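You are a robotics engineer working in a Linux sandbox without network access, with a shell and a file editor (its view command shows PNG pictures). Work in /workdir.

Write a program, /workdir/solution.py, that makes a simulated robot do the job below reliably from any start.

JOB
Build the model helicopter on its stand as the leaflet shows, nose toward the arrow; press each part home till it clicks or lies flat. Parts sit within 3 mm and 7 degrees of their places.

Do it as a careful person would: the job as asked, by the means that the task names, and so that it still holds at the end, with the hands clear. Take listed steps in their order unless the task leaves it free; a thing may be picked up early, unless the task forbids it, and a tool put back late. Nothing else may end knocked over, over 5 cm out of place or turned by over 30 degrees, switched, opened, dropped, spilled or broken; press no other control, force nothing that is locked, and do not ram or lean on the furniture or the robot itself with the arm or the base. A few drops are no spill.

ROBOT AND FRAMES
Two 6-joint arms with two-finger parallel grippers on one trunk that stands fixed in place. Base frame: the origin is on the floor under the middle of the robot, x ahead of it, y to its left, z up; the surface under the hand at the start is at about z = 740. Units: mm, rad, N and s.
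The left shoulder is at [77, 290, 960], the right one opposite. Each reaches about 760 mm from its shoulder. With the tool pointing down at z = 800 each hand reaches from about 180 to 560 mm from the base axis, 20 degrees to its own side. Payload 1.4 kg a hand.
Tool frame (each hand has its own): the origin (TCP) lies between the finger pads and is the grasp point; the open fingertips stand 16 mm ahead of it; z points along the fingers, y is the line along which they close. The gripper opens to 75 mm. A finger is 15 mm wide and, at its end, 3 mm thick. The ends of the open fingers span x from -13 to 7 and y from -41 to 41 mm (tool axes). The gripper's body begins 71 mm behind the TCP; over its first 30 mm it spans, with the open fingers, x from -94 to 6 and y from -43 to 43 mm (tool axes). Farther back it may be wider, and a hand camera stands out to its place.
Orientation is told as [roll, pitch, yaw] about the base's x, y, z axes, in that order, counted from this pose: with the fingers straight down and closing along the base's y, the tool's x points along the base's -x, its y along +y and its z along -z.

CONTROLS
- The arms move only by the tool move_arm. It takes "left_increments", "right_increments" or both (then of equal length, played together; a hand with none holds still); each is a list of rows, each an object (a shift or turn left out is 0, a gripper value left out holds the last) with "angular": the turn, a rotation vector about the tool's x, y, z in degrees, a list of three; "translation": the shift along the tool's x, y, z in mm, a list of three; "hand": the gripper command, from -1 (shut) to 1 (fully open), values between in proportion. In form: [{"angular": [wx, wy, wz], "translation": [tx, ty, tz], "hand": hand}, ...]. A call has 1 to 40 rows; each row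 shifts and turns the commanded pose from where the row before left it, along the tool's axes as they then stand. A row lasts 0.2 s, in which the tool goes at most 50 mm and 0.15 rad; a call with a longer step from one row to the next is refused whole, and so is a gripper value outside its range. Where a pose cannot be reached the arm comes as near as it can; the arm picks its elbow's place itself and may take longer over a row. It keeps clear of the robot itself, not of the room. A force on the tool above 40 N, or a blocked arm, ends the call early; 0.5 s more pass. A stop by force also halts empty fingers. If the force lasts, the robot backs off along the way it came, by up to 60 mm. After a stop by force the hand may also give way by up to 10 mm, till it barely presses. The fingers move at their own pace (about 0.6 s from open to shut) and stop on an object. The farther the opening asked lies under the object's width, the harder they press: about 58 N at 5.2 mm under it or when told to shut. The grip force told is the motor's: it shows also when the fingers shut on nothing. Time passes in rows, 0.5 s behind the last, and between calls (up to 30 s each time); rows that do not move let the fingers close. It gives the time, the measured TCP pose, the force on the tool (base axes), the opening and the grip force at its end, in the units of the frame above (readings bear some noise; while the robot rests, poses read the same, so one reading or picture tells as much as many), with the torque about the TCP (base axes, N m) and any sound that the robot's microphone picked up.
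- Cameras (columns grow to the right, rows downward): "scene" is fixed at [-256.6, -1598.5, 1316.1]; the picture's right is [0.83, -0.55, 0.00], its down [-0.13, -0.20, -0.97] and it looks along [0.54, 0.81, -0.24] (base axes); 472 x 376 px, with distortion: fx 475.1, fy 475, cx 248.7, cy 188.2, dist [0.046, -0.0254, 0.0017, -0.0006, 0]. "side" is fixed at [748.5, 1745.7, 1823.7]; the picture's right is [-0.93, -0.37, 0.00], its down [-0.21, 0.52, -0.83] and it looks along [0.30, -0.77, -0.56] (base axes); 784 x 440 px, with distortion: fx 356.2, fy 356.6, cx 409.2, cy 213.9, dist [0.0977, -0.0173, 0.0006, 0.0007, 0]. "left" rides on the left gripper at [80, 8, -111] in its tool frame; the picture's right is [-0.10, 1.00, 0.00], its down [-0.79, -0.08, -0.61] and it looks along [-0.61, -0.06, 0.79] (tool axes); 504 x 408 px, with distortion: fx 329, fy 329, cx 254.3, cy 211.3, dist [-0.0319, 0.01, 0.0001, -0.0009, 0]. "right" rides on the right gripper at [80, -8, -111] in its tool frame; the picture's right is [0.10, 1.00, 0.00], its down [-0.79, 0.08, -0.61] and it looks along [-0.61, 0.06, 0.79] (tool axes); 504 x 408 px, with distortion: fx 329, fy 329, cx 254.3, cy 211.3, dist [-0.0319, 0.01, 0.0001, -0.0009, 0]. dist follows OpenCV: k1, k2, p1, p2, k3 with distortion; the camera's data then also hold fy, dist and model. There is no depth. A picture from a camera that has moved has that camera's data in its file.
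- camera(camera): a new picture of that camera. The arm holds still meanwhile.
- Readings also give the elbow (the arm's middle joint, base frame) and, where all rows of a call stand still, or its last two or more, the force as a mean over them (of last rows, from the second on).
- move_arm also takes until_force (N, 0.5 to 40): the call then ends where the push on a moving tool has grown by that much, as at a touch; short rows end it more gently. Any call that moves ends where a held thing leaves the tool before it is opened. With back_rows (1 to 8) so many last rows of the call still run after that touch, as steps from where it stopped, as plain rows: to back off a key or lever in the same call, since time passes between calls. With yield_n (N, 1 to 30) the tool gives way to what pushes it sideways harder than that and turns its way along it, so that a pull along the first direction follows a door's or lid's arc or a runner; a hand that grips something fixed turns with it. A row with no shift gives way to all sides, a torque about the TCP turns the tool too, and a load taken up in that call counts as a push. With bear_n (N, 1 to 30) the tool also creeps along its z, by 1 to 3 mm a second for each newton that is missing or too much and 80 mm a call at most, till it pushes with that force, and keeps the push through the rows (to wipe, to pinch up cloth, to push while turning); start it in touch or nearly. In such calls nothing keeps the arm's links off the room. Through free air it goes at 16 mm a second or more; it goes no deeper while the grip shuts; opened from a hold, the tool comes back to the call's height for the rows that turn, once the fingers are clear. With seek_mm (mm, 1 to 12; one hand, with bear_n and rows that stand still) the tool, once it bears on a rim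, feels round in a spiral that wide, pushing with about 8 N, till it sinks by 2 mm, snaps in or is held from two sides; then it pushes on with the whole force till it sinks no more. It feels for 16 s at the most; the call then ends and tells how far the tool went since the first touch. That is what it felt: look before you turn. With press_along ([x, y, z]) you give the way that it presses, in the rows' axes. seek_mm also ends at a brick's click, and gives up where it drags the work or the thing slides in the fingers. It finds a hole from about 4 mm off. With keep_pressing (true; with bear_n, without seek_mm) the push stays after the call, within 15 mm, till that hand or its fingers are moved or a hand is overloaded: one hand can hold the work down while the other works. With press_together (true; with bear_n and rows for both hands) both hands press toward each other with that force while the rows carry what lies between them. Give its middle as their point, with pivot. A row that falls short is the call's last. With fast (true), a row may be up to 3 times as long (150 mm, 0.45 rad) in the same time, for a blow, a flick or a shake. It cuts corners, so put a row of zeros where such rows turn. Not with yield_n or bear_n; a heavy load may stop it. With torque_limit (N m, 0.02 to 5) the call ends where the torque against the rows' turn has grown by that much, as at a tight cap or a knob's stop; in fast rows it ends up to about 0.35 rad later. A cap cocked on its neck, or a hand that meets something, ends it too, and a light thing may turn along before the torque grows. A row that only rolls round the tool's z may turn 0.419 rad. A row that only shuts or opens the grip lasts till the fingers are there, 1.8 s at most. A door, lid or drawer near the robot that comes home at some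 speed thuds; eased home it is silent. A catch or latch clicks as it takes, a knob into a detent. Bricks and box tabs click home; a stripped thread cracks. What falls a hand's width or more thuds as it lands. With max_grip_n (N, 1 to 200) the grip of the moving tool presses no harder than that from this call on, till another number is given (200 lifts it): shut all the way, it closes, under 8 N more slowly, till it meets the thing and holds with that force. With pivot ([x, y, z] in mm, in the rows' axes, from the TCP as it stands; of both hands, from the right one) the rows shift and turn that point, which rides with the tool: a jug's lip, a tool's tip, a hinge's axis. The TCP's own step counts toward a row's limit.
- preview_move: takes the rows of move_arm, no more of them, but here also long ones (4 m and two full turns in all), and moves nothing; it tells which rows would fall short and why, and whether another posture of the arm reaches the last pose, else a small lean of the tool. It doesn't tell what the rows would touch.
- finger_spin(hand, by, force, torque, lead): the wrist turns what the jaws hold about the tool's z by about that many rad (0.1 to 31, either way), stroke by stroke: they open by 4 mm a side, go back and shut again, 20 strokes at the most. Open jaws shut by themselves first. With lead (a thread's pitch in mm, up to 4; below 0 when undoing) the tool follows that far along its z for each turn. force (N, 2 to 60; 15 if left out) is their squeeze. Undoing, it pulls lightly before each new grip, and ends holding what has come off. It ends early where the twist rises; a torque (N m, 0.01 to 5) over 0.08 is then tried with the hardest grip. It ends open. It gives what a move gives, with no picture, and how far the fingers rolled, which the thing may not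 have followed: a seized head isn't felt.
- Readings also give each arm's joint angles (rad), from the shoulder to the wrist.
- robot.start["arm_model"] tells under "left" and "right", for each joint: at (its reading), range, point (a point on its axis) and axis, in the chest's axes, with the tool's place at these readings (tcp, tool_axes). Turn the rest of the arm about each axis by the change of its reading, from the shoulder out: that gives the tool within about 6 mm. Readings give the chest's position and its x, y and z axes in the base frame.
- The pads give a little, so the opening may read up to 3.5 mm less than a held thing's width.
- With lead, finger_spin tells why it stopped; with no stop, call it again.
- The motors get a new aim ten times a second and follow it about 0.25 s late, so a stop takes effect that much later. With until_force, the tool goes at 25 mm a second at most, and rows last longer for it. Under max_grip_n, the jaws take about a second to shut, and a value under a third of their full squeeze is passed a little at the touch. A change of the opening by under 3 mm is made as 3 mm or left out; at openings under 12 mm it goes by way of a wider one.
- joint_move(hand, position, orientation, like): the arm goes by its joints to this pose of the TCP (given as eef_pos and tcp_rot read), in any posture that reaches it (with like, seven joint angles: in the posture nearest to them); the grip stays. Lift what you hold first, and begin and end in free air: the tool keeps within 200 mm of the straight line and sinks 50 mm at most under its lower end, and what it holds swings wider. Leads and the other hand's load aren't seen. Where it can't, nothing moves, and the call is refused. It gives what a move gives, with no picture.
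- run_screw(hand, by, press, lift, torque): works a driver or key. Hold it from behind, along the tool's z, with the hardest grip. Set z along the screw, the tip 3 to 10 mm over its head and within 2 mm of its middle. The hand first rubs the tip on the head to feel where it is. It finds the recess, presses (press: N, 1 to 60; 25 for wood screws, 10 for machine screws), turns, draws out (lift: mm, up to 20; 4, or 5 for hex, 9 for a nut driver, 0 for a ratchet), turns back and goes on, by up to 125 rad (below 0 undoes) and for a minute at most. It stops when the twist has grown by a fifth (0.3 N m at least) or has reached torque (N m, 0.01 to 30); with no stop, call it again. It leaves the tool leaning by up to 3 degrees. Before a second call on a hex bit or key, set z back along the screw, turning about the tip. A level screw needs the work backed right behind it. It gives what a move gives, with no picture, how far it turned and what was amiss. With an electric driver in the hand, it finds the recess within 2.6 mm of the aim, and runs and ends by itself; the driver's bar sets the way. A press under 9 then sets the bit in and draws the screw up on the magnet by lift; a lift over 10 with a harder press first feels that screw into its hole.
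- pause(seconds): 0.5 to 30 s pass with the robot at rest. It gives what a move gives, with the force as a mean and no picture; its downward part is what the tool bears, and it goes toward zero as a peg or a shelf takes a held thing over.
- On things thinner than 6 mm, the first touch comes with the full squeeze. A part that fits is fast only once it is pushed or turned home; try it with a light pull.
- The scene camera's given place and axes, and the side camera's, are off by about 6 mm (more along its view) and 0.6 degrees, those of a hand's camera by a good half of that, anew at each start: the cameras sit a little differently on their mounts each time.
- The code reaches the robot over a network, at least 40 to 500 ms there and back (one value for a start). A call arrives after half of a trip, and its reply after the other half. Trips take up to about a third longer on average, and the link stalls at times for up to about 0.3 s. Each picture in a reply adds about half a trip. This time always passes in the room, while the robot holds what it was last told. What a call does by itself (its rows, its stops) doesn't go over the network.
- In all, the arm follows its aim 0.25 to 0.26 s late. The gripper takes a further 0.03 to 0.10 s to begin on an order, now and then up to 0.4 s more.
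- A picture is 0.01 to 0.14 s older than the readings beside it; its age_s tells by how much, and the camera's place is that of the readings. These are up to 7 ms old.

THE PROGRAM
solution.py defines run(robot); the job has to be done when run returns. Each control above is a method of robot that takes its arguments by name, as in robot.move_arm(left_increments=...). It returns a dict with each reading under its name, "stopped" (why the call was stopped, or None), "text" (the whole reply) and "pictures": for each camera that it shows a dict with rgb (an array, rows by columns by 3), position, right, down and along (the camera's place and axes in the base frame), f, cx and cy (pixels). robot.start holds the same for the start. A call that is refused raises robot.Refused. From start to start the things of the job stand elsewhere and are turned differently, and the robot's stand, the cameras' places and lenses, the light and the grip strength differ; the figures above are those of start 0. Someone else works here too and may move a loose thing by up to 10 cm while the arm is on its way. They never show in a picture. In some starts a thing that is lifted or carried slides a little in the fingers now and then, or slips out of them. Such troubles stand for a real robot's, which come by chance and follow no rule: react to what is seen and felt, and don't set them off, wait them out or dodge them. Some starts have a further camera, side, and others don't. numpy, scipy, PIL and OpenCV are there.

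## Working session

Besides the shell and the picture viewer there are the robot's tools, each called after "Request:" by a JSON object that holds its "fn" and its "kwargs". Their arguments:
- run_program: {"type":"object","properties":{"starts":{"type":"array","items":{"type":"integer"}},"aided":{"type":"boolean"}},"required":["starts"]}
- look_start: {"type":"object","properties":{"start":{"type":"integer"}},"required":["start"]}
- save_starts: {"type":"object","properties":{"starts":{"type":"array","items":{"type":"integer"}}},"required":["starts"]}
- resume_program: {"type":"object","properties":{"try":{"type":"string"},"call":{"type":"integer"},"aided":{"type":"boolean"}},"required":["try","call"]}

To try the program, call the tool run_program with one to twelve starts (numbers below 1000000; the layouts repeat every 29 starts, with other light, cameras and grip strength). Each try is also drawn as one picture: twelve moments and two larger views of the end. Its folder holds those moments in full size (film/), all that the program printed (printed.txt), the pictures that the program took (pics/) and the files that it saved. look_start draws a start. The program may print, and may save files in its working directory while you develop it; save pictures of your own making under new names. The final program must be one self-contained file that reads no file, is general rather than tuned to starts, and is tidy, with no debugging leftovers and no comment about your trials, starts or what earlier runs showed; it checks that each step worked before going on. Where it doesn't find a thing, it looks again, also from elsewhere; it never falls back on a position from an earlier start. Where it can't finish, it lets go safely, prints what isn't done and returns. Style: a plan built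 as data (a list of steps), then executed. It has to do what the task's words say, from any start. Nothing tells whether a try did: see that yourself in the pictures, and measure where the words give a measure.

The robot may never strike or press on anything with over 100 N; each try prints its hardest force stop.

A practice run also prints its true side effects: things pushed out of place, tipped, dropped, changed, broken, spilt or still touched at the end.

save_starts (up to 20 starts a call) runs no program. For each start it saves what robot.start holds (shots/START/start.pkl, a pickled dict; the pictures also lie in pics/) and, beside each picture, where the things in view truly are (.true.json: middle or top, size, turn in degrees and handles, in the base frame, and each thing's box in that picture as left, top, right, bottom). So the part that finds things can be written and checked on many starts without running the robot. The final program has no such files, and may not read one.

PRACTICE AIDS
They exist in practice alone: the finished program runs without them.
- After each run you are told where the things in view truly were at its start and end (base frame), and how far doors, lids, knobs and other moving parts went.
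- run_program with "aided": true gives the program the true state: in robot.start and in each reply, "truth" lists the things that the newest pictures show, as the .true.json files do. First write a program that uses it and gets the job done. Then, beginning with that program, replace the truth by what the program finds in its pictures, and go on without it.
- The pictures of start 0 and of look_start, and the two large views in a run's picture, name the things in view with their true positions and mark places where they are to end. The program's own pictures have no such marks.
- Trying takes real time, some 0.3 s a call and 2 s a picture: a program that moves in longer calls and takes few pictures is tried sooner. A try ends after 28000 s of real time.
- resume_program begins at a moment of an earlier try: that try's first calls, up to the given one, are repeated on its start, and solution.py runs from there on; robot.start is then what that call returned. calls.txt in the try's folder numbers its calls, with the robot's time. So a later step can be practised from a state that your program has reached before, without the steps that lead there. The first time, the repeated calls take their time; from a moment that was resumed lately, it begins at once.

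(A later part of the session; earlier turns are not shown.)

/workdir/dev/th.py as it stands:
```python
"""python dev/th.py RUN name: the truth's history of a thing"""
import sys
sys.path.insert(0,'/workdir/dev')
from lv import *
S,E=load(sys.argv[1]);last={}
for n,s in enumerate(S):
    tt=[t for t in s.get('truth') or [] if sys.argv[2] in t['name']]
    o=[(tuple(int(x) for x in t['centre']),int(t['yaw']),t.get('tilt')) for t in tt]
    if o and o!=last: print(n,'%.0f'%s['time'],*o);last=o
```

Request:
{"fn": "run_program", "kwargs": {"starts": [85,58,59,60,61,62,65,66,67,68], "aided": true}}

```text
start 85: the program ran to its end; ended at 1737 s after 921 calls; force stops 0; side effects: none; picture: runs/042_start85/film.png
truly, at the start (base frame, mm): building stand middle [396.0, -79.0, 749.0], turned -180.0 degrees; flight battery middle [546.0, 75.0, 749.0], turned -11.0 degrees; swashplate middle [486.0, -325.0, 746.0], turned -85.0 degrees; lower rotor middle [677.0, -25.0, 747.0], turned -90.0 degrees; rotor spacer middle [549.0, -151.0, 749.0], turned 104.0 degrees; upper rotor middle [696.0, -346.0, 747.0], turned -93.0 degrees; landing gear middle [370.0, 83.0, 757.0], turned 174.0 degrees; helicopter frame middle [620.0, 37.0, 758.0], turned -87.0 degrees; motor middle [605.0, -338.0, 749.0], turned 129.0 degrees; motor middle [499.0, -441.0, 749.0], turned -80.0 degrees; main shaft middle [358.0, -269.0, 756.0], turned -54.0 degrees; receiver middle [443.0, -306.0, 749.0], turned 40.0 degrees; tail boom middle [501.0, -206.0, 757.0], turned -174.0 degrees; canopy middle [546.0, 320.0, 761.0], turned 127.0 degrees; flybar middle [609.0, -220.0, 749.0], turned -101.0 degrees; shaft block middle [622.0, -430.0, 755.0], turned -90.0 degrees
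truly, at the end (base frame, mm): building stand middle [427.0, -78.0, 749.0], turned -178.0 degrees; flight battery middle [500.0, -78.0, 798.0], turned 1.0 degrees; swashplate middle [427.0, -78.0, 838.0], turned 24.0 degrees; lower rotor middle [427.0, -78.0, 851.0], turned -120.0 degrees; rotor spacer middle [427.0, -78.0, 867.0], turned -53.0 degrees; upper rotor middle [428.0, -78.0, 883.0], turned -25.0 degrees; landing gear middle [427.0, -78.0, 769.0], turned -178.0 degrees; helicopter frame middle [432.0, -78.0, 798.0], turned -179.0 degrees; motor middle [456.0, -78.0, 806.0], turned 137.0 degrees; motor middle [398.0, -79.0, 806.0], turned -89.0 degrees; main shaft middle [427.0, -78.0, 846.0], turned 76.0 degrees; receiver middle [367.0, -80.0, 797.0], turned 1.0 degrees; tail boom middle [282.0, -81.0, 813.0], turned -179.0 degrees; canopy middle [519.0, -77.0, 810.0], turned -179.0 degrees; flybar middle [427.0, -78.0, 900.0], turned -179.0 degrees
The helicopter is built.
309 MB, cpu 247, time 1737, calls 921, pictures 146

start 58: the program ran to its end; ended at 1354 s after 724 calls; force stops 0; side effects: none; picture: runs/042_start58/film.png
truly, at the start (base frame, mm): building stand middle [475.0, -10.0, 749.0], turned -90.0 degrees; flight battery middle [559.0, 420.0, 749.0], turned -98.0 degrees; swashplate middle [282.0, -204.0, 746.0], turned 137.0 degrees; lower rotor middle [628.0, 120.0, 747.0], turned -93.0 degrees; rotor spacer middle [568.0, 37.0, 749.0], turned -140.0 degrees; upper rotor middle [649.0, -173.0, 747.0], turned -93.0 degrees; landing gear middle [357.0, 198.0, 757.0], turned 132.0 degrees; helicopter frame middle [526.0, 211.0, 758.0], turned -80.0 degrees; motor middle [346.0, -266.0, 749.0], turned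 82.0 degrees; motor middle [475.0, -349.0, 749.0], turned 86.0 degrees; main shaft middle [566.0, -383.0, 756.0], turned 164.0 degrees; receiver middle [551.0, -151.0, 749.0], turned 91.0 degrees; tail boom middle [410.0, -190.0, 757.0], turned 169.0 degrees; canopy middle [473.0, 423.0, 761.0], turned 73.0 degrees; flybar middle [346.0, -20.0, 749.0], turned 119.0 degrees; dust cover middle [265.0, -750.0, 779.0], turned -90.0 degrees
truly, at the end (base frame, mm): building stand middle [475.0, -10.0, 749.0], turned -90.0 degrees; flight battery middle [473.0, 64.0, 797.0], turned -89.0 degrees; swashplate middle [475.0, -10.0, 838.0], turned -72.0 degrees; lower rotor middle [475.0, -10.0, 851.0], turned -29.0 degrees; rotor spacer middle [475.0, -10.0, 867.0], turned -170.0 degrees; upper rotor middle [475.0, -9.0, 883.0], turned -115.0 degrees; landing gear middle [475.0, -10.0, 769.0], turned 91.0 degrees; helicopter frame middle [475.0, -5.0, 798.0], turned -88.0 degrees; motor middle [474.0, 19.0, 806.0], turned 64.0 degrees; motor middle [476.0, -39.0, 806.0], turned -76.0 degrees; main shaft middle [475.0, -10.0, 846.0], turned -62.0 degrees; receiver middle [477.0, -70.0, 797.0], turned -88.0 degrees; tail boom middle [479.0, -155.0, 813.0], turned -88.0 degrees; canopy middle [472.0, 82.0, 810.0], turned -89.0 degrees; flybar middle [475.0, -10.0, 900.0], turned 92.0 degrees; dust cover middle [265.0, -750.0, 779.0], turned -90.0 degrees
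The helicopter is built.
250 MB, cpu 149, time 1354, calls 724, pictures 116

start 59: the program ran to its end; ended at 1617 s after 815 calls; force stops 0; side effects: none; picture: runs/042_start59/film.png
truly, at the start (base frame, mm): building stand middle [487.0, 53.0, 749.0], turned 87.0 degrees; flight battery middle [570.0, 496.0, 749.0], turned 40.0 degrees; swashplate middle [575.0, -311.0, 746.0], turned -176.0 degrees; lower rotor middle [627.0, 225.0, 747.0], turned -90.0 degrees; rotor spacer middle [448.0, -268.0, 749.0], turned -50.0 degrees; upper rotor middle [643.0, -89.0, 747.0], turned -89.0 degrees; landing gear middle [443.0, 284.0, 757.0], turned -59.0 degrees; helicopter frame middle [560.0, 332.0, 758.0], turned -94.0 degrees; motor middle [435.0, -106.0, 749.0], turned -14.0 degrees; motor middle [421.0, -220.0, 749.0], turned 170.0 degrees; main shaft middle [496.0, -149.0, 756.0], turned -132.0 degrees; receiver middle [508.0, -240.0, 749.0], turned 19.0 degrees; tail boom middle [343.0, 124.0, 757.0], turned 119.0 degrees; canopy middle [378.0, 434.0, 761.0], turned 25.0 degrees; flybar middle [586.0, 103.0, 749.0], turned -91.0 degrees; dust cover middle [265.0, -650.0, 779.0], turned -90.0 degrees
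truly, at the end (base frame, mm): building stand middle [487.0, 53.0, 749.0], turned 87.0 degrees; flight battery middle [483.0, -19.0, 797.0], turned -94.0 degrees; swashplate middle [487.0, 53.0, 838.0], turned -113.0 degrees; lower rotor middle [487.0, 53.0, 851.0], turned -32.0 degrees; rotor spacer middle [487.0, 53.0, 867.0], turned 146.0 degrees; upper rotor middle [487.0, 53.0, 883.0], turned -118.0 degrees; landing gear middle [487.0, 53.0, 769.0], turned -93.0 degrees; helicopter frame middle [486.0, 48.0, 798.0], turned 87.0 degrees; motor middle [488.0, 82.0, 806.0], turned 102.0 degrees; motor middle [485.0, 24.0, 806.0], turned -76.0 degrees; main shaft middle [487.0, 53.0, 846.0], turned -63.0 degrees; receiver middle [490.0, 113.0, 797.0], turned -93.0 degrees; tail boom middle [494.0, 198.0, 813.0], turned 87.0 degrees; canopy middle [482.0, -38.0, 810.0], turned 87.0 degrees; flybar middle [487.0, 53.0, 900.0], turned 88.0 degrees; dust cover middle [265.0, -650.0, 779.0], turned -90.0 degrees
The helicopter is built.
274 MB, cpu 183, time 1617, calls 815, pictures 143

start 60: the program ran to its end; ended at 1585 s after 807 calls; force stops 0; side effects: none; picture: runs/042_start60/film.png
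truly, at the start (base frame, mm): building stand middle [385.0, 79.0, 749.0], turned 47.0 degrees; flight battery middle [394.0, 509.0, 749.0], turned -70.0 degrees; swashplate middle [280.0, -193.0, 746.0], turned 14.0 degrees; lower rotor middle [627.0, 175.0, 747.0], turned -90.0 degrees; upper rotor middle [644.0, -117.0, 747.0], turned -92.0 degrees; landing gear middle [314.0, 279.0, 757.0], turned -175.0 degrees; helicopter frame middle [549.0, 238.0, 758.0], turned -100.0 degrees; motor middle [458.0, -68.0, 749.0], turned -64.0 degrees; motor middle [588.0, -37.0, 749.0], turned 139.0 degrees; main shaft middle [533.0, -238.0, 756.0], turned -3.0 degrees; receiver middle [314.0, -302.0, 749.0], turned 97.0 degrees; tail boom middle [569.0, -326.0, 757.0], turned -26.0 degrees; canopy middle [569.0, 514.0, 761.0], turned 110.0 degrees; flybar middle [391.0, -136.0, 749.0], turned -5.0 degrees; dust cover middle [265.0, -700.0, 779.0], turned -90.0 degrees; new comb middle [426.0, -705.0, 756.0], turned -90.0 degrees
truly, at the end (base frame, mm): building stand middle [385.0, 79.0, 749.0], turned 47.0 degrees; flight battery middle [334.0, 27.0, 797.0], turned -134.0 degrees; swashplate middle [385.0, 79.0, 838.0], turned 44.0 degrees; lower rotor middle [385.0, 79.0, 851.0], turned -73.0 degrees; rotor spacer middle [384.0, 79.0, 867.0], turned -107.0 degrees; upper rotor middle [385.0, 79.0, 883.0], turned -160.0 degrees; landing gear middle [385.0, 79.0, 769.0], turned -134.0 degrees; helicopter frame middle [381.0, 75.0, 798.0], turned 46.0 degrees; motor middle [405.0, 100.0, 806.0], turned -53.0 degrees; motor middle [364.0, 58.0, 806.0], turned -120.0 degrees; main shaft middle [385.0, 79.0, 846.0], turned 62.0 degrees; receiver middle [426.0, 122.0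, 797.0], turned -133.0 degrees; tail boom middle [486.0, 183.0, 813.0], turned 46.0 degrees; canopy middle [321.0, 13.0, 810.0], turned 45.0 degrees; flybar middle [385.0, 79.0, 900.0], turned 46.0 degrees; dust cover middle [265.0, -700.0, 779.0], turned -90.0 degrees
The helicopter is built.
318 MB, cpu 255, time 1584, calls 807, pictures 139

start 61: the program ran to its end; ended at 2998 s after 1013 calls; force stops 0; side effects: mh motor0 on the floor; picture: runs/042_start61/film.png
truly, at the start (base frame, mm): building stand middle [371.0, -3.0, 749.0], turned 91.0 degrees; flight battery middle [585.0, 275.0, 749.0], turned 24.0 degrees; swashplate middle [491.0, -219.0, 746.0], turned -7.0 degrees; lower rotor middle [621.0, 51.0, 747.0], turned -86.0 degrees; rotor spacer middle [542.0, -212.0, 749.0], turned -46.0 degrees; upper rotor middle [662.0, -251.0, 747.0], turned 89.0 degrees; landing gear middle [367.0, 193.0, 757.0], turned 128.0 degrees; helicopter frame middle [510.0, 127.0, 758.0], turned -90.0 degrees; motor middle [560.0, -35.0, 749.0], turned 159.0 degrees; motor middle [395.0, -204.0, 749.0], turned 58.0 degrees; main shaft middle [611.0, -355.0, 756.0], turned -2.0 degrees; receiver middle [415.0, -290.0, 749.0], turned 5.0 degrees; tail boom middle [373.0, -388.0, 757.0], turned -110.0 degrees; canopy middle [461.0, 336.0, 761.0], turned -76.0 degrees; flybar middle [508.0, -138.0, 749.0], turned -174.0 degrees; shaft block middle [572.0, -330.0, 755.0], turned -90.0 degrees
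truly, at the end (base frame, mm): building stand middle [371.0, -3.0, 749.0], turned 91.0 degrees; flight battery middle [585.0, 275.0, 749.0], turned 24.0 degrees; swashplate middle [491.0, -219.0, 746.0], turned -7.0 degrees; lower rotor middle [621.0, 51.0, 747.0], turned -86.0 degrees; rotor spacer middle [542.0, -212.0, 749.0], turned -46.0 degrees; upper rotor middle [662.0, -251.0, 747.0], turned 89.0 degrees; helicopter frame middle [371.0, -8.0, 798.0], turned 91.0 degrees; motor middle [545.0, -132.0, 10.0], turned -102.0 degrees; motor middle [372.0, -32.0, 806.0], turned -59.0 degrees; main shaft middle [611.0, -355.0, 756.0], turned -2.0 degrees; receiver middle [415.0, -290.0, 749.0], turned 5.0 degrees; tail boom middle [373.0, -388.0, 757.0], turned -110.0 degrees; canopy middle [461.0, 336.0, 761.0], turned -76.0 degrees; flybar middle [508.0, -138.0, 749.0], turned -174.0 degrees; shaft block middle [572.0, -330.0, 755.0], turned -90.0 degrees
Stopped: no way was found to bring the motor to its place
Not done: fit the motor; fit the receiver; fit the battery; fit the main shaft; fit the canopy; fit the tail boom; fit the swashplate; fit the lower rotor; fit the spacer; fit the upper rotor; fit the flybar
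277 MB, cpu 316, time 2997, calls 1013, pictures 388

start 62: the program ran to its end; ended at 1417 s after 775 calls; force stops 0; side effects: none; picture: runs/042_start62/film.png
truly, at the start (base frame, mm): building stand middle [475.0, -10.0, 749.0], turned -90.0 degrees; flight battery middle [486.0, 390.0, 749.0], turned -58.0 degrees; swashplate middle [239.0, -91.0, 746.0], turned 29.0 degrees; lower rotor middle [633.0, 117.0, 747.0], turned -89.0 degrees; rotor spacer middle [363.0, -116.0, 749.0], turned 85.0 degrees; upper rotor middle [651.0, -167.0, 747.0], turned -90.0 degrees; landing gear middle [345.0, 199.0, 757.0], turned 22.0 degrees; helicopter frame middle [551.0, 228.0, 758.0], turned -80.0 degrees; motor middle [533.0, -169.0, 749.0], turned 156.0 degrees; motor middle [389.0, -21.0, 749.0], turned -73.0 degrees; main shaft middle [557.0, -200.0, 756.0], turned 107.0 degrees; receiver middle [332.0, -21.0, 749.0], turned -104.0 degrees; tail boom middle [446.0, -216.0, 757.0], turned -117.0 degrees; canopy middle [313.0, 79.0, 761.0], turned 45.0 degrees; flybar middle [563.0, -39.0, 749.0], turned -83.0 degrees; dust cover middle [265.0, -750.0, 779.0], turned -90.0 degrees
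truly, at the end (base frame, mm): building stand middle [475.0, -10.0, 749.0], turned -90.0 degrees; flight battery middle [473.0, 63.0, 797.0], turned -89.0 degrees; swashplate middle [475.0, -10.0, 838.0], turned 106.0 degrees; lower rotor middle [475.0, -10.0, 851.0], turned -27.0 degrees; rotor spacer middle [475.0, -10.0, 867.0], turned 122.0 degrees; upper rotor middle [475.0, -9.0, 883.0], turned -114.0 degrees; landing gear middle [475.0, -10.0, 769.0], turned -90.0 degrees; helicopter frame middle [475.0, -5.0, 798.0], turned -89.0 degrees; motor middle [475.0, 19.0, 806.0], turned 150.0 degrees; motor middle [475.0, -39.0, 806.0], turned -75.0 degrees; main shaft middle [475.0, -10.0, 846.0], turned -16.0 degrees; receiver middle [476.0, -70.0, 797.0], turned -90.0 degrees; tail boom middle [476.0, -155.0, 813.0], turned -90.0 degrees; canopy middle [474.0, 82.0, 810.0], turned -90.0 degrees; flybar middle [475.0, -10.0, 900.0], turned -91.0 degrees; dust cover middle [265.0, -750.0, 779.0], turned -90.0 degrees
The helicopter is built.
233 MB, cpu 127, time 1417, calls 775, pictures 120

start 65: the program ran to its end; ended at 1915 s after 982 calls; force stops 0; side effects: none; picture: runs/042_start65/film.png
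truly, at the start (base frame, mm): building stand middle [475.0, 40.0, 749.0], turned -90.0 degrees; flight battery middle [572.0, 435.0, 749.0], turned 61.0 degrees; swashplate middle [584.0, -139.0, 746.0], turned 14.0 degrees; lower rotor middle [621.0, 115.0, 747.0], turned -88.0 degrees; rotor spacer middle [645.0, -260.0, 749.0], turned 28.0 degrees; upper rotor middle [473.0, -372.0, 747.0], turned 85.0 degrees; landing gear middle [361.0, 261.0, 757.0], turned 111.0 degrees; helicopter frame middle [547.0, 256.0, 758.0], turned -83.0 degrees; motor middle [450.0, -135.0, 749.0], turned 74.0 degrees; motor middle [343.0, -314.0, 749.0], turned 169.0 degrees; main shaft middle [280.0, -181.0, 756.0], turned -152.0 degrees; receiver middle [628.0, -61.0, 749.0], turned 19.0 degrees; tail boom middle [324.0, 77.0, 757.0], turned 147.0 degrees; canopy middle [355.0, 409.0, 761.0], turned -140.0 degrees; flybar middle [565.0, -6.0, 749.0], turned -86.0 degrees; shaft block middle [572.0, -230.0, 755.0], turned -90.0 degrees
truly, at the end (base frame, mm): building stand middle [475.0, 40.0, 749.0], turned -90.0 degrees; flight battery middle [474.0, 114.0, 798.0], turned -90.0 degrees; swashplate middle [475.0, 40.0, 838.0], turned 36.0 degrees; lower rotor middle [475.0, 40.0, 851.0], turned -29.0 degrees; rotor spacer middle [475.0, 40.0, 867.0], turned -176.0 degrees; upper rotor middle [475.0, 41.0, 883.0], turned -116.0 degrees; landing gear middle [475.0, 40.0, 769.0], turned 90.0 degrees; helicopter frame middle [475.0, 45.0, 798.0], turned -90.0 degrees; motor middle [475.0, 11.0, 806.0], turned -89.0 degrees; motor middle [475.0, 69.0, 806.0], turned 60.0 degrees; main shaft middle [475.0, 40.0, 846.0], turned 1.0 degrees; receiver middle [475.0, -20.0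, 797.0], turned 89.0 degrees; tail boom middle [475.0, -105.0, 813.0], turned -90.0 degrees; canopy middle [475.0, 132.0, 810.0], turned -91.0 degrees; flybar middle [475.0, 40.0, 900.0], turned -91.0 degrees; dust cover middle [265.0, -700.0, 779.0], turned -90.0 degrees
The helicopter is built.
239 MB, cpu 132, time 1914, calls 982, pictures 161

start 66: the program ran to its end; ended at 1509 s after 830 calls; force stops 0; side effects: none; picture: runs/042_start66/film.png
truly, at the start (base frame, mm): building stand middle [475.0, -10.0, 749.0], turned -90.0 degrees; flight battery middle [486.0, 186.0, 749.0], turned -27.0 degrees; swashplate middle [523.0, -157.0, 746.0], turned 105.0 degrees; lower rotor middle [627.0, 125.0, 747.0], turned -90.0 degrees; rotor spacer middle [662.0, -155.0, 749.0], turned -107.0 degrees; upper rotor middle [315.0, -2.0, 747.0], turned 108.0 degrees; landing gear middle [334.0, 227.0, 757.0], turned 89.0 degrees; helicopter frame middle [565.0, 185.0, 758.0], turned -90.0 degrees; motor middle [651.0, -86.0, 749.0], turned 68.0 degrees; motor middle [546.0, -377.0, 749.0], turned 127.0 degrees; main shaft middle [644.0, -367.0, 756.0], turned -41.0 degrees; receiver middle [498.0, -418.0, 749.0], turned 153.0 degrees; tail boom middle [385.0, -182.0, 757.0], turned -173.0 degrees; canopy middle [480.0, 310.0, 761.0], turned -121.0 degrees; flybar middle [575.0, -71.0, 749.0], turned -93.0 degrees; shaft block middle [572.0, -280.0, 755.0], turned -90.0 degrees
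truly, at the end (base frame, mm): building stand middle [475.0, -10.0, 749.0], turned -90.0 degrees; flight battery middle [474.0, 63.0, 798.0], turned -90.0 degrees; swashplate middle [475.0, -10.0, 838.0], turned -80.0 degrees; lower rotor middle [475.0, -10.0, 851.0], turned -29.0 degrees; rotor spacer middle [475.0, -10.0, 867.0], turned 6.0 degrees; upper rotor middle [475.0, -10.0, 883.0], turned 65.0 degrees; landing gear middle [475.0, -10.0, 769.0], turned 90.0 degrees; helicopter frame middle [475.0, -5.0, 798.0], turned -89.0 degrees; motor middle [475.0, -39.0, 806.0], turned -165.0 degrees; main shaft middle [475.0, -10.0, 846.0], turned -173.0 degrees; receiver middle [476.0, -70.0, 797.0], turned 91.0 degrees; tail boom middle [478.0, -155.0, 813.0], turned -89.0 degrees; canopy middle [474.0, 82.0, 810.0], turned -90.0 degrees; flybar middle [475.0, -10.0, 900.0], turned 90.0 degrees; dust cover middle [265.0, -750.0, 779.0], turned -90.0 degrees
The helicopter is built.
249 MB, cpu 147, time 1509, calls 830, pictures 145

start 67: the program ran to its end; ended at 1815 s after 970 calls; force stops 0; side effects: none; picture: runs/042_start67/film.png
truly, at the start (base frame, mm): building stand middle [507.0, -105.0, 749.0], turned -100.0 degrees; flight battery middle [287.0, 62.0, 749.0], turned 160.0 degrees; swashplate middle [390.0, -290.0, 746.0], turned -87.0 degrees; lower rotor middle [626.0, 58.0, 747.0], turned -87.0 degrees; rotor spacer middle [575.0, -517.0, 749.0], turned -26.0 degrees; upper rotor middle [653.0, -320.0, 747.0], turned -81.0 degrees; landing gear middle [578.0, 362.0, 757.0], turned 5.0 degrees; helicopter frame middle [446.0, 62.0, 758.0], turned -3.0 degrees; motor middle [483.0, -268.0, 749.0], turned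 22.0 degrees; motor middle [354.0, -480.0, 749.0], turned 148.0 degrees; main shaft middle [269.0, -288.0, 756.0], turned -155.0 degrees; receiver middle [402.0, -400.0, 749.0], turned -20.0 degrees; tail boom middle [470.0, -394.0, 765.0], turned -89.0 degrees; canopy middle [450.0, 312.0, 761.0], turned -68.0 degrees; flybar middle [371.0, -56.0, 749.0], turned 123.0 degrees; shaft block middle [572.0, -380.0, 755.0], turned -90.0 degrees
truly, at the end (base frame, mm): building stand middle [507.0, -105.0, 749.0], turned -100.0 degrees; flight battery middle [521.0, -33.0, 797.0], turned -101.0 degrees; swashplate middle [507.0, -105.0, 838.0], turned -31.0 degrees; lower rotor middle [507.0, -105.0, 851.0], turned -40.0 degrees; rotor spacer middle [507.0, -105.0, 867.0], turned 28.0 degrees; upper rotor middle [507.0, -105.0, 883.0], turned 53.0 degrees; landing gear middle [507.0, -105.0, 769.0], turned -101.0 degrees; helicopter frame middle [508.0, -100.0, 798.0], turned -101.0 degrees; motor middle [501.0, -133.0, 806.0], turned -70.0 degrees; motor middle [512.0, -76.0, 806.0], turned 141.0 degrees; main shaft middle [507.0, -105.0, 846.0], turned -46.0 degrees; receiver middle [495.0, -164.0, 797.0], turned 79.0 degrees; tail boom middle [478.0, -248.0, 813.0], turned -101.0 degrees; canopy middle [525.0, -15.0, 810.0], turned -101.0 degrees; flybar middle [507.0, -105.0, 900.0], turned -101.0 degrees
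The helicopter is built.
235 MB, cpu 177, time 1814, calls 970, pictures 143

start 68: the program ran to its end; ended at 1469 s after 784 calls; force stops 0; side effects: none; picture: runs/042_start68/film.png
truly, at the start (base frame, mm): building stand middle [475.0, -60.0, 749.0], turned -90.0 degrees; flight battery middle [485.0, 301.0, 749.0], turned -86.0 degrees; swashplate middle [335.0, -8.0, 746.0], turned -117.0 degrees; lower rotor middle [627.0, 75.0, 747.0], turned -90.0 degrees; rotor spacer middle [379.0, 2.0, 749.0], turned 177.0 degrees; upper rotor middle [665.0, -253.0, 747.0], turned -76.0 degrees; landing gear middle [319.0, 346.0, 757.0], turned -106.0 degrees; helicopter frame middle [565.0, 135.0, 758.0], turned -90.0 degrees; motor middle [425.0, -196.0, 749.0], turned 111.0 degrees; motor middle [564.0, -118.0, 749.0], turned 85.0 degrees; main shaft middle [342.0, -253.0, 756.0], turned 120.0 degrees; receiver middle [558.0, -43.0, 749.0], turned 110.0 degrees; tail boom middle [475.0, -359.0, 765.0], turned -96.0 degrees; canopy middle [492.0, 404.0, 761.0], turned 115.0 degrees; flybar middle [467.0, 102.0, 749.0], turned 141.0 degrees; shaft block middle [572.0, -330.0, 755.0], turned -90.0 degrees
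truly, at the end (base frame, mm): building stand middle [475.0, -60.0, 749.0], turned -90.0 degrees; flight battery middle [476.0, 13.0, 798.0], turned 90.0 degrees; swashplate middle [475.0, -60.0, 838.0], turned -68.0 degrees; lower rotor middle [475.0, -60.0, 851.0], turned 150.0 degrees; rotor spacer middle [475.0, -60.0, 867.0], turned -144.0 degrees; upper rotor middle [475.0, -60.0, 883.0], turned 65.0 degrees; landing gear middle [475.0, -60.0, 769.0], turned 91.0 degrees; helicopter frame middle [475.0, -55.0, 798.0], turned -90.0 degrees; motor middle [475.0, -31.0, 806.0], turned 76.0 degrees; motor middle [475.0, -89.0, 806.0], turned -81.0 degrees; main shaft middle [475.0, -60.0, 846.0], turned -149.0 degrees; receiver middle [475.0, -120.0, 797.0], turned 90.0 degrees; tail boom middle [475.0, -205.0, 813.0], turned -90.0 degrees; canopy middle [475.0, 32.0, 810.0], turned -90.0 degrees; flybar middle [475.0, -60.0, 900.0], turned 90.0 degrees; dust cover middle [265.0, -800.0, 779.0], turned -90.0 degrees
The helicopter is built.
256 MB, cpu 203, time 1469, calls 784, pictures 134
```

```bash
cd /workdir; python dev/sm.py 042_start61 | cut -c1-330 | head -24; python dev/th.py 042_start61 motor | head -30; python dev/th.py 042_start66 motor | tail -5
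```

```text
##### 042_start61
157/62 landing gear l+0w29 l+0w29: q0.76
212/74 landing gear l+0w29: |3 SNAP P18 h1.2
246/93 frame l+0w32 l+0w32: q0.81
276/107 frame l+0w31: |2 SNAP P18 h0.1
317/127 motor r+40w18 r-50w18: q0.66
357/144 motor r-50w17: |8 L1 s2 SNAP POP P23 h1.6 R[-1.2 0.1 0 0.8 -0.3 -0.7] q 0.77 0.85 68 {refit}
406/168 motor r+1w18 r+0w18: q0.65 {> stopped in row 5 (right hand): the held thing left the tool} {DROPPED} {find None None} THUD {find None None} {search motor} {find motor 0.11 0.14 0.12 0.09 0.08 0.10 0.09 0.05 0.07 [519.4 -702.5 749.1]} {find motor 0.08 0.16 0.26 0.18 0.16 0.16 0.11 0.11 0.14 0.04 0.05 0.05 0.10 0.08 [681.6
545/188 motor l+50w18 l+50w18 r+0w18 r+0w18: {not there} {find motor 0.09 0.11 0.05 0.06 0.02 0.02 0.02 0.04 0.06 0.07 [684.4 410.5 749.1]} {find motor 0.05 0.10 0.07 0.07 0.01 0.04 0.05 0.08 0.08 0.05 0.04 [677.8 411.9 749.1]} {find motor 0.08 0.06 0.13 0.12 0.07 0.09 0.07 0.07 0.05 0.08 0.07 0.07 0.04 0.06 [678 414.} {find mot
863/222 motor r+0w18 r+0w18 r+45w18 r-45w18: q0.8
898/320 motor r+0w17 r+45w18 r-45w18:
926/336 motor r+45w18 r-45w18: q0.74
958/350 motor r-45w17: |9 L1 s2 SNAP P13 h-0.3 {search motor} {find motor 0.11 0.10 0.06 0.07 0.10 0.08 0.15 0.06 [501.5 -720.2 749.1]} {find motor 0.14 0.05 0.13 0.08 0.16 0.16 0.11 0.15 0.05 0.14 0.13 0.09 0.05 0.08 [674.9 55} {find motor 0.11 0.10 0.10 0.12 0.03 0.06 0.05 0.03 0.10 0.04 [142 164.2 749.1]} {find motor 0.10 0.0
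1234/369 motor: {TROUBLE no way was found to bring the motor to its place} {search motor} {find motor 0.11 0.28 0.11 0.19 0.11 0.10 0.09 0.06 [504.6 -755.3 740]}
1264/446 motor r+50w18 r+50w18 r+0w18 r+0w18: {not there} {find motor 0.03 0.02 0.02 0.04 0.07 0.03 0.05 0.08 [485.6 -792.8 775]} {find motor 0.03 0.01 0.02 0.01 0.08 0.03 0.03 0.07 0.07 0.07 [495.5 -874.9 740]} {search motor} {find motor 0.06 0.04 0.10 0.08 0.06 0.21 0.08 0.06 [507.9 -758 740]} {find motor 0.18 0.16 0.19 0.11 0
1531/462 motor r-35w18 r-35w18: {not there} {find motor 0.07 0.12 0.06 0.16 0.10 0.03 0.05 [525.1 -526.6 749.1]} {find motor 0.05 0.12 0.09 0.11 0.02 [541.5 -539.8 749.1]} {find motor 0.07 0.11 0.07 0.09 0.09 0.08 0.05 0.08 0.09 0.01 0.06 [539.7 -537.5 749.1]} {find motor 0.06 0.11 0.06 0.01 0.09 0.09 0.01 0.10 0.10 0.07 0.04 0.
1622/549 motor PUSH:l+45/t-44@94 l+45s18w18 l-45w18: {route cost 6.19 0.99} {not there} {find motor 0.09 0.12 0.15 0.09 0.13 0.09 0.04 [681.9 402 749.1]} {find motor 0.08 0.08 0.14 0.10 0.06 0.05 [681.9 401.7 749.1]} {find motor 0.09 0.08 0.09 0.09 0.01 0.03 0.06 0.08 0.05 [682.4 403.1 749.1]} {find motor 0.08 0.08 0.08 0.08 0.0
1757/585 motor r+50w18 r+50w18 r+0w18 r+0w18: {not there} {find motor 0.03 0.07 0.11 0.03 0.07 0.04 0.05 0.04 [674.4 137.1 740]} {find motor 0.03 0.06 0.03 0.09 0.08 0.04 0.05 0.04 [675.2 135 740]} {find motor 0.06 0.05 0.09 0.03 0.10 0.03 0.09 0.12 0.08 0.06 [667.6 137.4 775]} {find motor 0.06 0.05 0.08 0.06 0.04 0.06 0.03 0.12
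1811/628 motor PUSH:r+50/t48@96 r+45s18w18 r-45w18: {not there} {find motor 0.07 0.08 0.00 0.08 0.04 0.10 0.07 0.05 0.06 [499.2 -869.9 740]} {find motor 0.07 0.10 0.08 0.03 0.03 0.09 0.06 0.05 0.05 [512 -865.5 749.1]} {find motor 0.22 0.13 0.07 0.04 0.08 0.08 0.10 0.06 0.05 0.04 0.05 0.06 0.05 0.05 [409.4 -7} {search motor} {fin
2153/735 motor PUSH:r+54/t53@98 r+45s18w18 r-45w18: {not there} {find motor 0.07 0.10 0.09 0.09 0.08 0.05 0.08 [516 -628.1 749.1]} {find motor 0.07 0.07 0.08 0.04 0.04 0.04 0.04 [501.1 -643.8 749.1]} {find motor 0.26 0.07 0.06 0.12 0.08 0.11 0.07 0.07 0.05 0.05 0.06 0.06 [409.5 -775.4 749.1} {search motor} {find motor 0.04 0.03 
2276/754 motor l+50w18 l+50w18 r+0w18 r+0w18: {not there} {find motor 0.08 0.06 0.03 0.09 0.05 0.04 0.02 [679 169.1 740]} {find motor 0.08 0.04 0.04 0.06 0.04 0.02 0.06 [675.8 90.5 740]} {find motor 0.07 0.08 0.06 0.10 0.05 0.04 0.05 0.09 [676.1 91.7 740]} {find motor 0.09 0.08 0.06 0.08 0.09 0.07 0.04 0.07 0.06 0.05 [676.1 91.7
2987/963 motor: {TROUBLE no way was found to bring the motor to its place}
0 8 ((560, -35, 749), 159, 90) ((395, -204, 749), 58, 90)
36 354 ((560, -35, 749), 70, 90) ((395, -204, 749), 58, 90)
37 364 ((376, -54, 862), -59, 1) ((395, -204, 749), 58, 90)
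38 367 ((373, -35, 826), -56, 1) ((395, -204, 749), 58, 90)
39 406 ((372, -32, 807), -55, 0) ((395, -204, 749), 58, 90)
41 456 ((371, -32, 807), -55, 1) ((395, -204, 749), 58, 90)
42 459 ((370, -33, 815), -59, 2) ((395, -204, 749), 58, 90)
43 471 ((141, -35, 749), 33, 87) ((395, -204, 749), 58, 90)
44 483 ((545, -132, 10), -102, 90) ((395, -204, 749), 58, 90)
99 896 ((545, -132, 10), -102, 90) ((396, -205, 750), -7, 90)
100 905 ((545, -132, 10), -102, 90) ((363, -223, 798), 28, 90)
101 908 ((545, -132, 10), -102, 90) ((369, -203, 769), 37, 90)
102 926 ((545, -132, 10), -102, 90) ((372, -203, 749), 32, 90)
105 955 ((545, -132, 10), -102, 90) ((372, -203, 749), 33, 90)
106 966 ((545, -132, 10), -102, 90) ((376, -53, 861), -63, 1)
107 968 ((545, -132, 10), -102, 90) ((371, -35, 826), -60, 1)
108 1003 ((545, -132, 10), -102, 90) ((372, -32, 806), -59, 0)
53 477 ((378, 12, 750), -180, 90) ((474, 19, 806), 150, 0)
56 505 ((378, 11, 749), -180, 90) ((474, 19, 806), 150, 0)
57 517 ((481, -14, 857), -163, 1) ((474, 19, 806), 150, 0)
58 519 ((475, -38, 827), -165, 1) ((474, 19, 806), 150, 0)
59 564 ((475, -39, 806), -165, 0) ((474, 19, 806), 150, 0)
```

```bash
cd /workdir && awk '$1>=355 && $1<=490' runs/042_start61/log.txt | cut -c1-200; grep -c "pop" runs/0[34]*/log.txt | grep -v ":0"
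```

```text
  357 CHECK 144
  357 == motor r-50w17
  367    held q 0.69 0.74 115 [-0.7  1.3 -0.7  0.4  0.  -0.5]
  367    model [-0.   0.2  0.4  1.8  1.4 -0. ] q 0.79 1234
  367    locate frame [ 0.  -0.   0.1  0.  -0.1  0.1] q 0.76 639
  378 land [-0.1  0.3 -0.1] [0.1 0.3 7.7] h 8.35 F [-0.9 -1.3  2.6]
  380 leg [-0.2 -0.4 -0.2] [ 1.  -2.2  3.8] h 3.91 F [1.7 1.9 0.6] [-0.6 -2.4] drag 0.8 push 2.1
  383 low [-0.3  0.9 -0.1] [ 0.6 -0.3  1.3] h 1.98 F [-1.6 -1.   2.8]
  383 slide [-0.3  0.9 -0.1] [ 0.6 -0.3  1.3] h 1.98 F [-1.6 -1.   2.8]
  388 press 8 [-0.6 -0.   0.2] [ 0.6 -1.8 -2.1] h 0.29 F [0.  0.2 9.6]
  390 press 13 [-0.7 -0.2  0.1] [ 0.4 -1.4 -3.3] h -0.2 F [ 2.5  0.7 12.6]
  393 press 18 [-0.9 -0.5  0. ] [ 1.3 -2.3 -5. ] h -0.64 F [ 0.9  0.5 17.2]
  395    > heard: snap
  395 press 23 [-0.3 -1.4  0.3] [ 1.6 -3.3 -7. ] h -1.27 F [-2.   0.1 23.1]
  399    > heard: pop
  401 relaxed [-0.2  0.2  0.2] [ 1.1 -0.8  1.4] h 1.56 F [-0.2 -0.7  0.8]
  406    model [-0.1  0.3  0.2  0.8  0.6 -0.2] q 0.77 1468
  406    locate motor [-1.2  0.1 -0.1  0.8 -0.3 -0.7] q 0.85 68
  406 RESULT motor [-1.2  0.1 -0.   0.8 -0.3 -0.7] q 0.77 0.85 68
  406 refit
  406 CHECK 168
  406 == motor r+1w18 r+0w18
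  454 down [ 0.  -0.2 -0.1] None [0.1 0.4 0.1]
  456 shut [-0.2  0.1 -0. ] width 17.4 18 [-0.1  0.2  0.8]
  456 grip [-0.1  0.  -0.   1.1 -0.5 -0. ] q 0.65 54 [(np.float64(0.53), 54), (np.float64(0.65), 54)]
  459    > stopped in row 5 (right hand): the held thing left the tool
  459 DROPPED
  459 find None  None
  471 find None  None
  481    > heard: thud
  483 find None  None
  483 CHECK 188
  483 search motor
runs/038_start51/log.txt:1
runs/042_start61/log.txt:1
```

```bash
cd /workdir && for s in 85 58 59 60 62 65 66 67 68; do python dev/sm.py 042_start$s | grep -E "#####|\{[^r]|POP|THUD|refit|L[6-9]|L1[0-9]" | cut -c1-300; done
```

```text
##### 042_start85
207/83 landing gear r+4w29: |3 SNAP P18 h1.2 {drag [33.9 1.6 -0.3] [-6.5 -1.7 2.4]} {drag [32.4 2.3 -0.2] [-9.6 -0.4 1.9]} {drag [29.6 3 -0.7] [-10.6 0.9 1.7]} {drag [17.9 3.1 -0.4] [-11.5 -1.2 0.9]} {drag [0.1 2.2 0.1] [-7.4 1.2 1.5]} {dragged [1.2 33.1 -1] [0.1 0.5 0.6]}
326/159 frame l+35w13 l+35w13: {route cost 6.64 1.06} {> left hand OOR: row 10 (row 10: the arm would meet the robot's body; short by 10.0 mm and} {route cost 2.11 1.19} q0.72
374/177 frame l+35w12: {stand moved} |2 SNAP P18 h0.6
409/197 motor r+45w18 r-45w18: {route cost 6.82 1.18} {not there} {find None None} {find motor 0.51 0.12 0.16 0.12 0.12 0.07 [548.5 -298.6 749.1]}
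758/380 battery r+4w23: {stand moved} |9 L13 s4 P28 h3.8 R[0.4 1.3 0.2 -3.1 0.5 5.3] q 0.66 0.91 93 {refit}
##### 042_start58
446/217 receiver r+0w21: {stand moved} |6 L3 s2 SNAP P13 h0.8
518/253 battery l+0w23: {stand moved} |6 L14 s1 P8 h1.1 {stand moved} R[0.2 0 -0.5 -1.3 -0.3 1.6] q 0.60 0.97 75
688/344 canopy l+14w46: {stand moved} |13 s6 L2 s3 SNAP P18 h1.2
877/448 swashplate r-15w24: {stand moved} |60 s2 P8 h0.9 R[-0.7 0.3 0 -0.2 -0.2 0.6] q 0.60 0.74 75
1167/622 upper rotor r+35w17 r+35w17: {missed [-2.3 0.2 -4.3] 28.6 [-4.2 -0.2 0.5]}
1230/662 upper rotor r+35w16: {stand moved} |25 L3 s2 P8 h1.7 R[3.2 -0.3 -0.8 1.2 0.8 1.8] q 0.63 0.79 253
##### 042_start59
##### 042_start60
228/100 frame l+0w32 l+0w32: {not there} {find frame 0.06 0.08 0.00 0.06 0.10 0.00 0.00 0.07 0.06 0.05 0.07 0.07 0.06 0.05 [527.9 27} {find frame 0.07 0.10 0.05 0.10 0.06 0.05 0.07 0.05 0.05 0.03 0.04 [527.8 273.2 740]} {find frame 0.09 0.13 0.11 0.00 0.09 0.15 0.11 0.10 0.06 0.00 0.11 0.06 0.07 0.0
520/231 receiver r+25w21: |6 L6 s2 SNAP P13 h0.5
602/271 battery l+0w23: |6 L7 s1 P8 h0.2 R[-0.1 0.1 -0.6 -0.2 0.4 0.8] q 0.70 0.98 72
795/371 canopy l-29s18w46 l-29w46: {missed [28.3 5.5 5.1] 64.8 [0.5 -1.3 4.6]} {not there} {find canopy 0.07 0.09 0.06 0.08 0.08 0.13 0.06 0.10 0.06 0.06 0.05 [572 530.8 786.5]} {find canopy 0.07 0.08 0.07 0.07 0.02 0.08 0.11 0.05 0.10 0.05 0.06 0.07 [571.5 532.2 786.5} {find canopy 0.04 0.57 0.11 0
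1141/556 lower rotor l+45w17 l+45w17 l+10w17 l+10w17: {not there} {find lower rotor 0.10 0.07 0.30 0.11 0.18 0.06 0.12 0.07 0.11 0.06 0.13 0.15 0.14 [663.5 1}
1161/563 lower rotor l+62/t59s24w1 l+62/t59s24w1 r-14w17 r-14w17: {not there} {find lower rotor 0.18 0.23 0.36 0.17 0.19 0.16 0.13 0.15 0.29 0.26 0.20 [644.9 165.5 740]}
##### 042_start62
646/328 battery l+4w23: |5 L6 s0 P8 h-0.1 R[0.6 0.3 0.4 -1.3 -0.9 2] q 0.56 0.95 72
##### 042_start65
728/349 receiver r+9w21: |5 L7 s1 SNAP P18 h-1.1
787/378 battery l+10w23 l+10w23: {not there} {find battery 0.59 0.15 0.24 0.20 0.40 0.12 0.40 0.12 0.09 [610.8 415.7 740]}
880/426 battery l+0w23: |6 L14
1030/511 battery l+15w23: |6 L14
1082/537 battery l+15w23: |5 L9
##### 042_start66
404/187 motor r+45w18 r+45w18 l+45w18 l-45w18: q0.68 {> stopped in row 5 (right hand): the held thing left the tool} {DROPPED} {find motor 0.67 [632.8 -118 749.1]}
##### 042_start67
261/107 landing gear r+9w29: |6 L7 s3 SNAP P13 h0.5
596/289 receiver r+0w21: |6 L9 s3 SNAP P13 h0.6
688/334 battery l-20w23: |5 L14
777/383 main shaft r+35w5 r-70w5: {route cost 2.33 1.15} {not there} {find main shaft 0.29 0.17 0.10 0.10 0.13 0.14 0.10 0.09 0.07 0.05 0.10 [276.5 -228.2 770.3} {not there} {find main shaft 0.25 0.13 0.08 0.10 0.11 0.06 0.12 0.08 0.07 0.09 0.07 [277.1 -227.4 770.3} q0.5
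818/398 main shaft r-69w4: |17 s4 {> stopped in row 8 (right hand): the arm was blocked (hand on something outside)} P35 h2.6
1474/765 spacer r-29w14 r-29w14: down [-3.1 0.6 -9.1] None [0.1 0 5.1] {missed [-2 0.4 -8.9] 25.0 [1.2 -0.2 4.3]} {wide None 0.7}
1503/782 spacer r-25w14 r-25w14: {wide 0.41 0.56} {wide None 0.52} q0.56
1688/906 upper rotor r+15w16: {stand moved} |17 s3 P8 h2.0 R[1.1 -0.6 0.2 0.8 0.4 2.6] q 0.57 0.79 275
##### 042_start68
251/108 landing gear l+20w29: |7 L9 s2 SNAP P18 h0.7
718/366 main shaft r-70w4: |17 s1 SNAP P18 h-0.2 {> stopped in row 5 (right hand): the held thing left the tool}
766/394 canopy l+14w46 l+14w46: {not there} {find canopy 0.04 0.07 0.07 0.03 0.04 [575.7 535.4 740]} {find canopy 0.04 0.04 0.08 0.03 [582.7 537.9 740]} {find canopy 0.05 0.04 0.10 0.03 0.04 0.08 0.06 0.08 0.04 0.06 0.03 0.03 0.03 [483.3 335.2 } {find canopy 0.36 0.16 0.09 0.04 0.04 0.05 0.03 0.07 0
```

```bash
cd /workdir && awk '$1>=795 && $1<=860' runs/042_start60/log.txt | cut -c1-180 | head -24; python dev/th.py 042_start60 canopy | head; echo; awk '$1>=818 && $1<=960' runs/042_start67/log.txt | cut -c1-200 | grep -v locate | head -60
```

```text
  795 CHECK 371
  795 == canopy l-29s18w46 l-29w46
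  823 down [19.9  4.  -3.2] None [-2.4 -2.   5.1]
  824 missed [28.3  5.5  5.1] 64.8 [ 0.5 -1.3  4.6]
  826 not there
  826 find canopy 0.07 0.09 0.06 0.08 0.08 0.13 0.06 0.10 0.06 0.06 0.05 [572.  530.8 786.5]
  826 find canopy 0.07 0.08 0.07 0.07 0.02 0.08 0.11 0.05 0.10 0.05 0.06 0.07 [571.5 532.2 786.5]
  838 find canopy 0.04 0.57 0.11 0.04 0.04 0.02 0.02 0.03 0.11 0.05 0.04 0.05 0.02 0.03 [511.8 489.1 740. ]
  838 CHECK 391
  838 == canopy l+0w46 l+0w46
0 7 ((569, 514, 761), 110, 0)
74 826 ((522, 506, 762), 114, 0)
76 838 ((488, 497, 762), 129, 0)
79 863 ((489, 497, 762), 128, 0)
80 879 ((297, 7, 872), 44, 0)
81 881 ((322, 11, 840), 47, 0)
82 935 ((321, 13, 810), 45, 0)

  818 CHECK 398
  818 == main shaft r-69w4
  830 moving
  832 moving
  833 moving
  835 moving
  838 moving
  840 moving
  841 moving
  843 moving
  844    held q 0.63 0.67 80 [-0.1 -1.6 -0.2 -0.5  0.1  3.1]
  844    model [-0.1 -0.  -0.5 -0.3 -0.5 -0.1] q 0.57 122
  854 land [ 0.2  0.1 -0.1] [ 0.2  0.2 17.5] h 17.48 F [ 1.9 -0.8 -0.1]
  862 low [ 0.5  0.  -0.2] [0.6 0.1 7.3] h 7.89 F [-1.2  0.1  2.2]
  865 low [ 0.7 -1.3 -0.2] [ 0.8 -1.8  4.4] h 5.91 F [2.7 1.  6.2]
  866 low [ 1.  -2.3 -0.5] [ 1.2 -2.5  2.6] h 4.23 F [1.9 1.2 6.7]
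  868 slide [ 1.2 -2.7 -0.5] [ 1.4 -2.8  2.2] h 3.87 F [2.2 1.  6.7]
  871 press 8 [ 1.5 -2.8 -0.7] [ 2.1 -2.6  1.7] h 4.0 F [ 0.1 -0.6  9.2]
  873 press 13 [ 1.1 -3.2 -0.9] [ 2.1 -3.4  0.4] h 3.58 F [-1.2  1.2 12.8]
  876 press 18 [ 1.1 -3.5 -0.8] [ 1.2 -3.3 -0.8] h 3.55 F [ 1.7 -0.2 17.4]
  879 press 23 [ 1.1 -3.9 -0.9] [ 1.1 -4.8 -2.1] h 3.68 F [-0.3  1.2 23.2]
  881 press 28 [ 0.2 -4.2 -0.8] [-1.  -4.8 -4.9] h 2.18 F [-0.8  0.6 28.1]
  884    > stopped in row 8 (right hand): the arm was blocked (hand on something outside)
  884 press 32 [-0.3 -0.4 -1.2] [-0.2  1.1  7.7] h 15.65 F [-0.6  0.5 31.9]
  886 press 35 [ 0.2 -3.1 -1. ] [ 0.7 -1.7  1.6] h 3.03 F [0.3 1.1 5.8]
  887 relaxed [ 0.4 -3.4 -0.7] [ 1.  -1.2  2. ] h 2.62 F [0.7 0.1 2.4]
  891 CHECK 444
  891 == main shaft r-69w4
  893 moving
  894 moving
  896 moving
  898 moving
  902 moving
  904 moving
  906 moving
  907 moving
  909    held q 0.22 0.62 82 [-0.3 -8.8  0.2  1.6  0.1  2.3]
  909 slid
  909 CHECK 463
  909 == main shaft r-60w4
  915 moving
  916 moving
  918 moving
  919 moving
  921    held q 0.69 0.7 90 [-0.4  0.3 -0.1 -1.   0.1  0.9]
  921    model [-0.2 -0.1 -0.4  0.1  0.2 -0.3] q 0.67 212
  931 land [-0.   0.2  0.1] [ 0.6  0.8 23.5] h 24.12 F [-0.7 -1.3  2.4]
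  934 leg [ 0.8 -1.   0.1] [-0.4 -3.5 13.7] h 13.83 F [3.7 1.3 0.4] [-2.4 -3.2] drag 0.8 push 2.1
  939 low [ 0.3  0.1 -0.2] [ 0.7 -1.3  3.3] h 3.86 F [-1.5 -0.1  2.4]
  942 slide [ 0.3 -0.  -0.2] [ 0.4 -1.8  1.1] h 2.62 F [-1.2  0.6  5.9]
  945 press 8 [ 0.3  0.1 -0.3] [-0.3 -1.1  0.9] h 2.67 F [-0.1 -0.2  7.2]
  948 press 13 [ 0.2 -0.1 -0.3] [-0.3 -2.1 -0.6] h 2.94 F [-1.   0.3 14. ]
  950    > heard: snap
  950 press 18 [ 0.2 -0.4  0.1] [-1.  -2.2 -2.6] h 2.0 F [ 0.  -0.3 18.2]
  954 relaxed [ 0.5  0.7 -0. ] [ 0.4 -0.1  2. ] h 2.22 F [-2.7  0.7  1.1]
  958 CHECK 495
  958 == canopy l-19w46 l-19w46
```

```bash
cd /workdir && python dev/lv.py 042_start60 list | sed -n 70,80p; python dev/lv.py 042_start60 72-77 raw c=3
```

```text
69 748 l grip:main shaft:0.63
70 757 l 
71 759 l held:main shaft:0.62 model:model_48:0.74 locate:frame:0.66
72 812 l measure:canopy:0.79
73 816 l measure:canopy:0.75
74 826 l measure:canopy:0.15
75 826 l 
76 838 l measure:canopy:0.90
77 852 l measure:canopy:0.65
78 854 l measure:canopy:0.60
79 863 l grip:canopy:0.64
```

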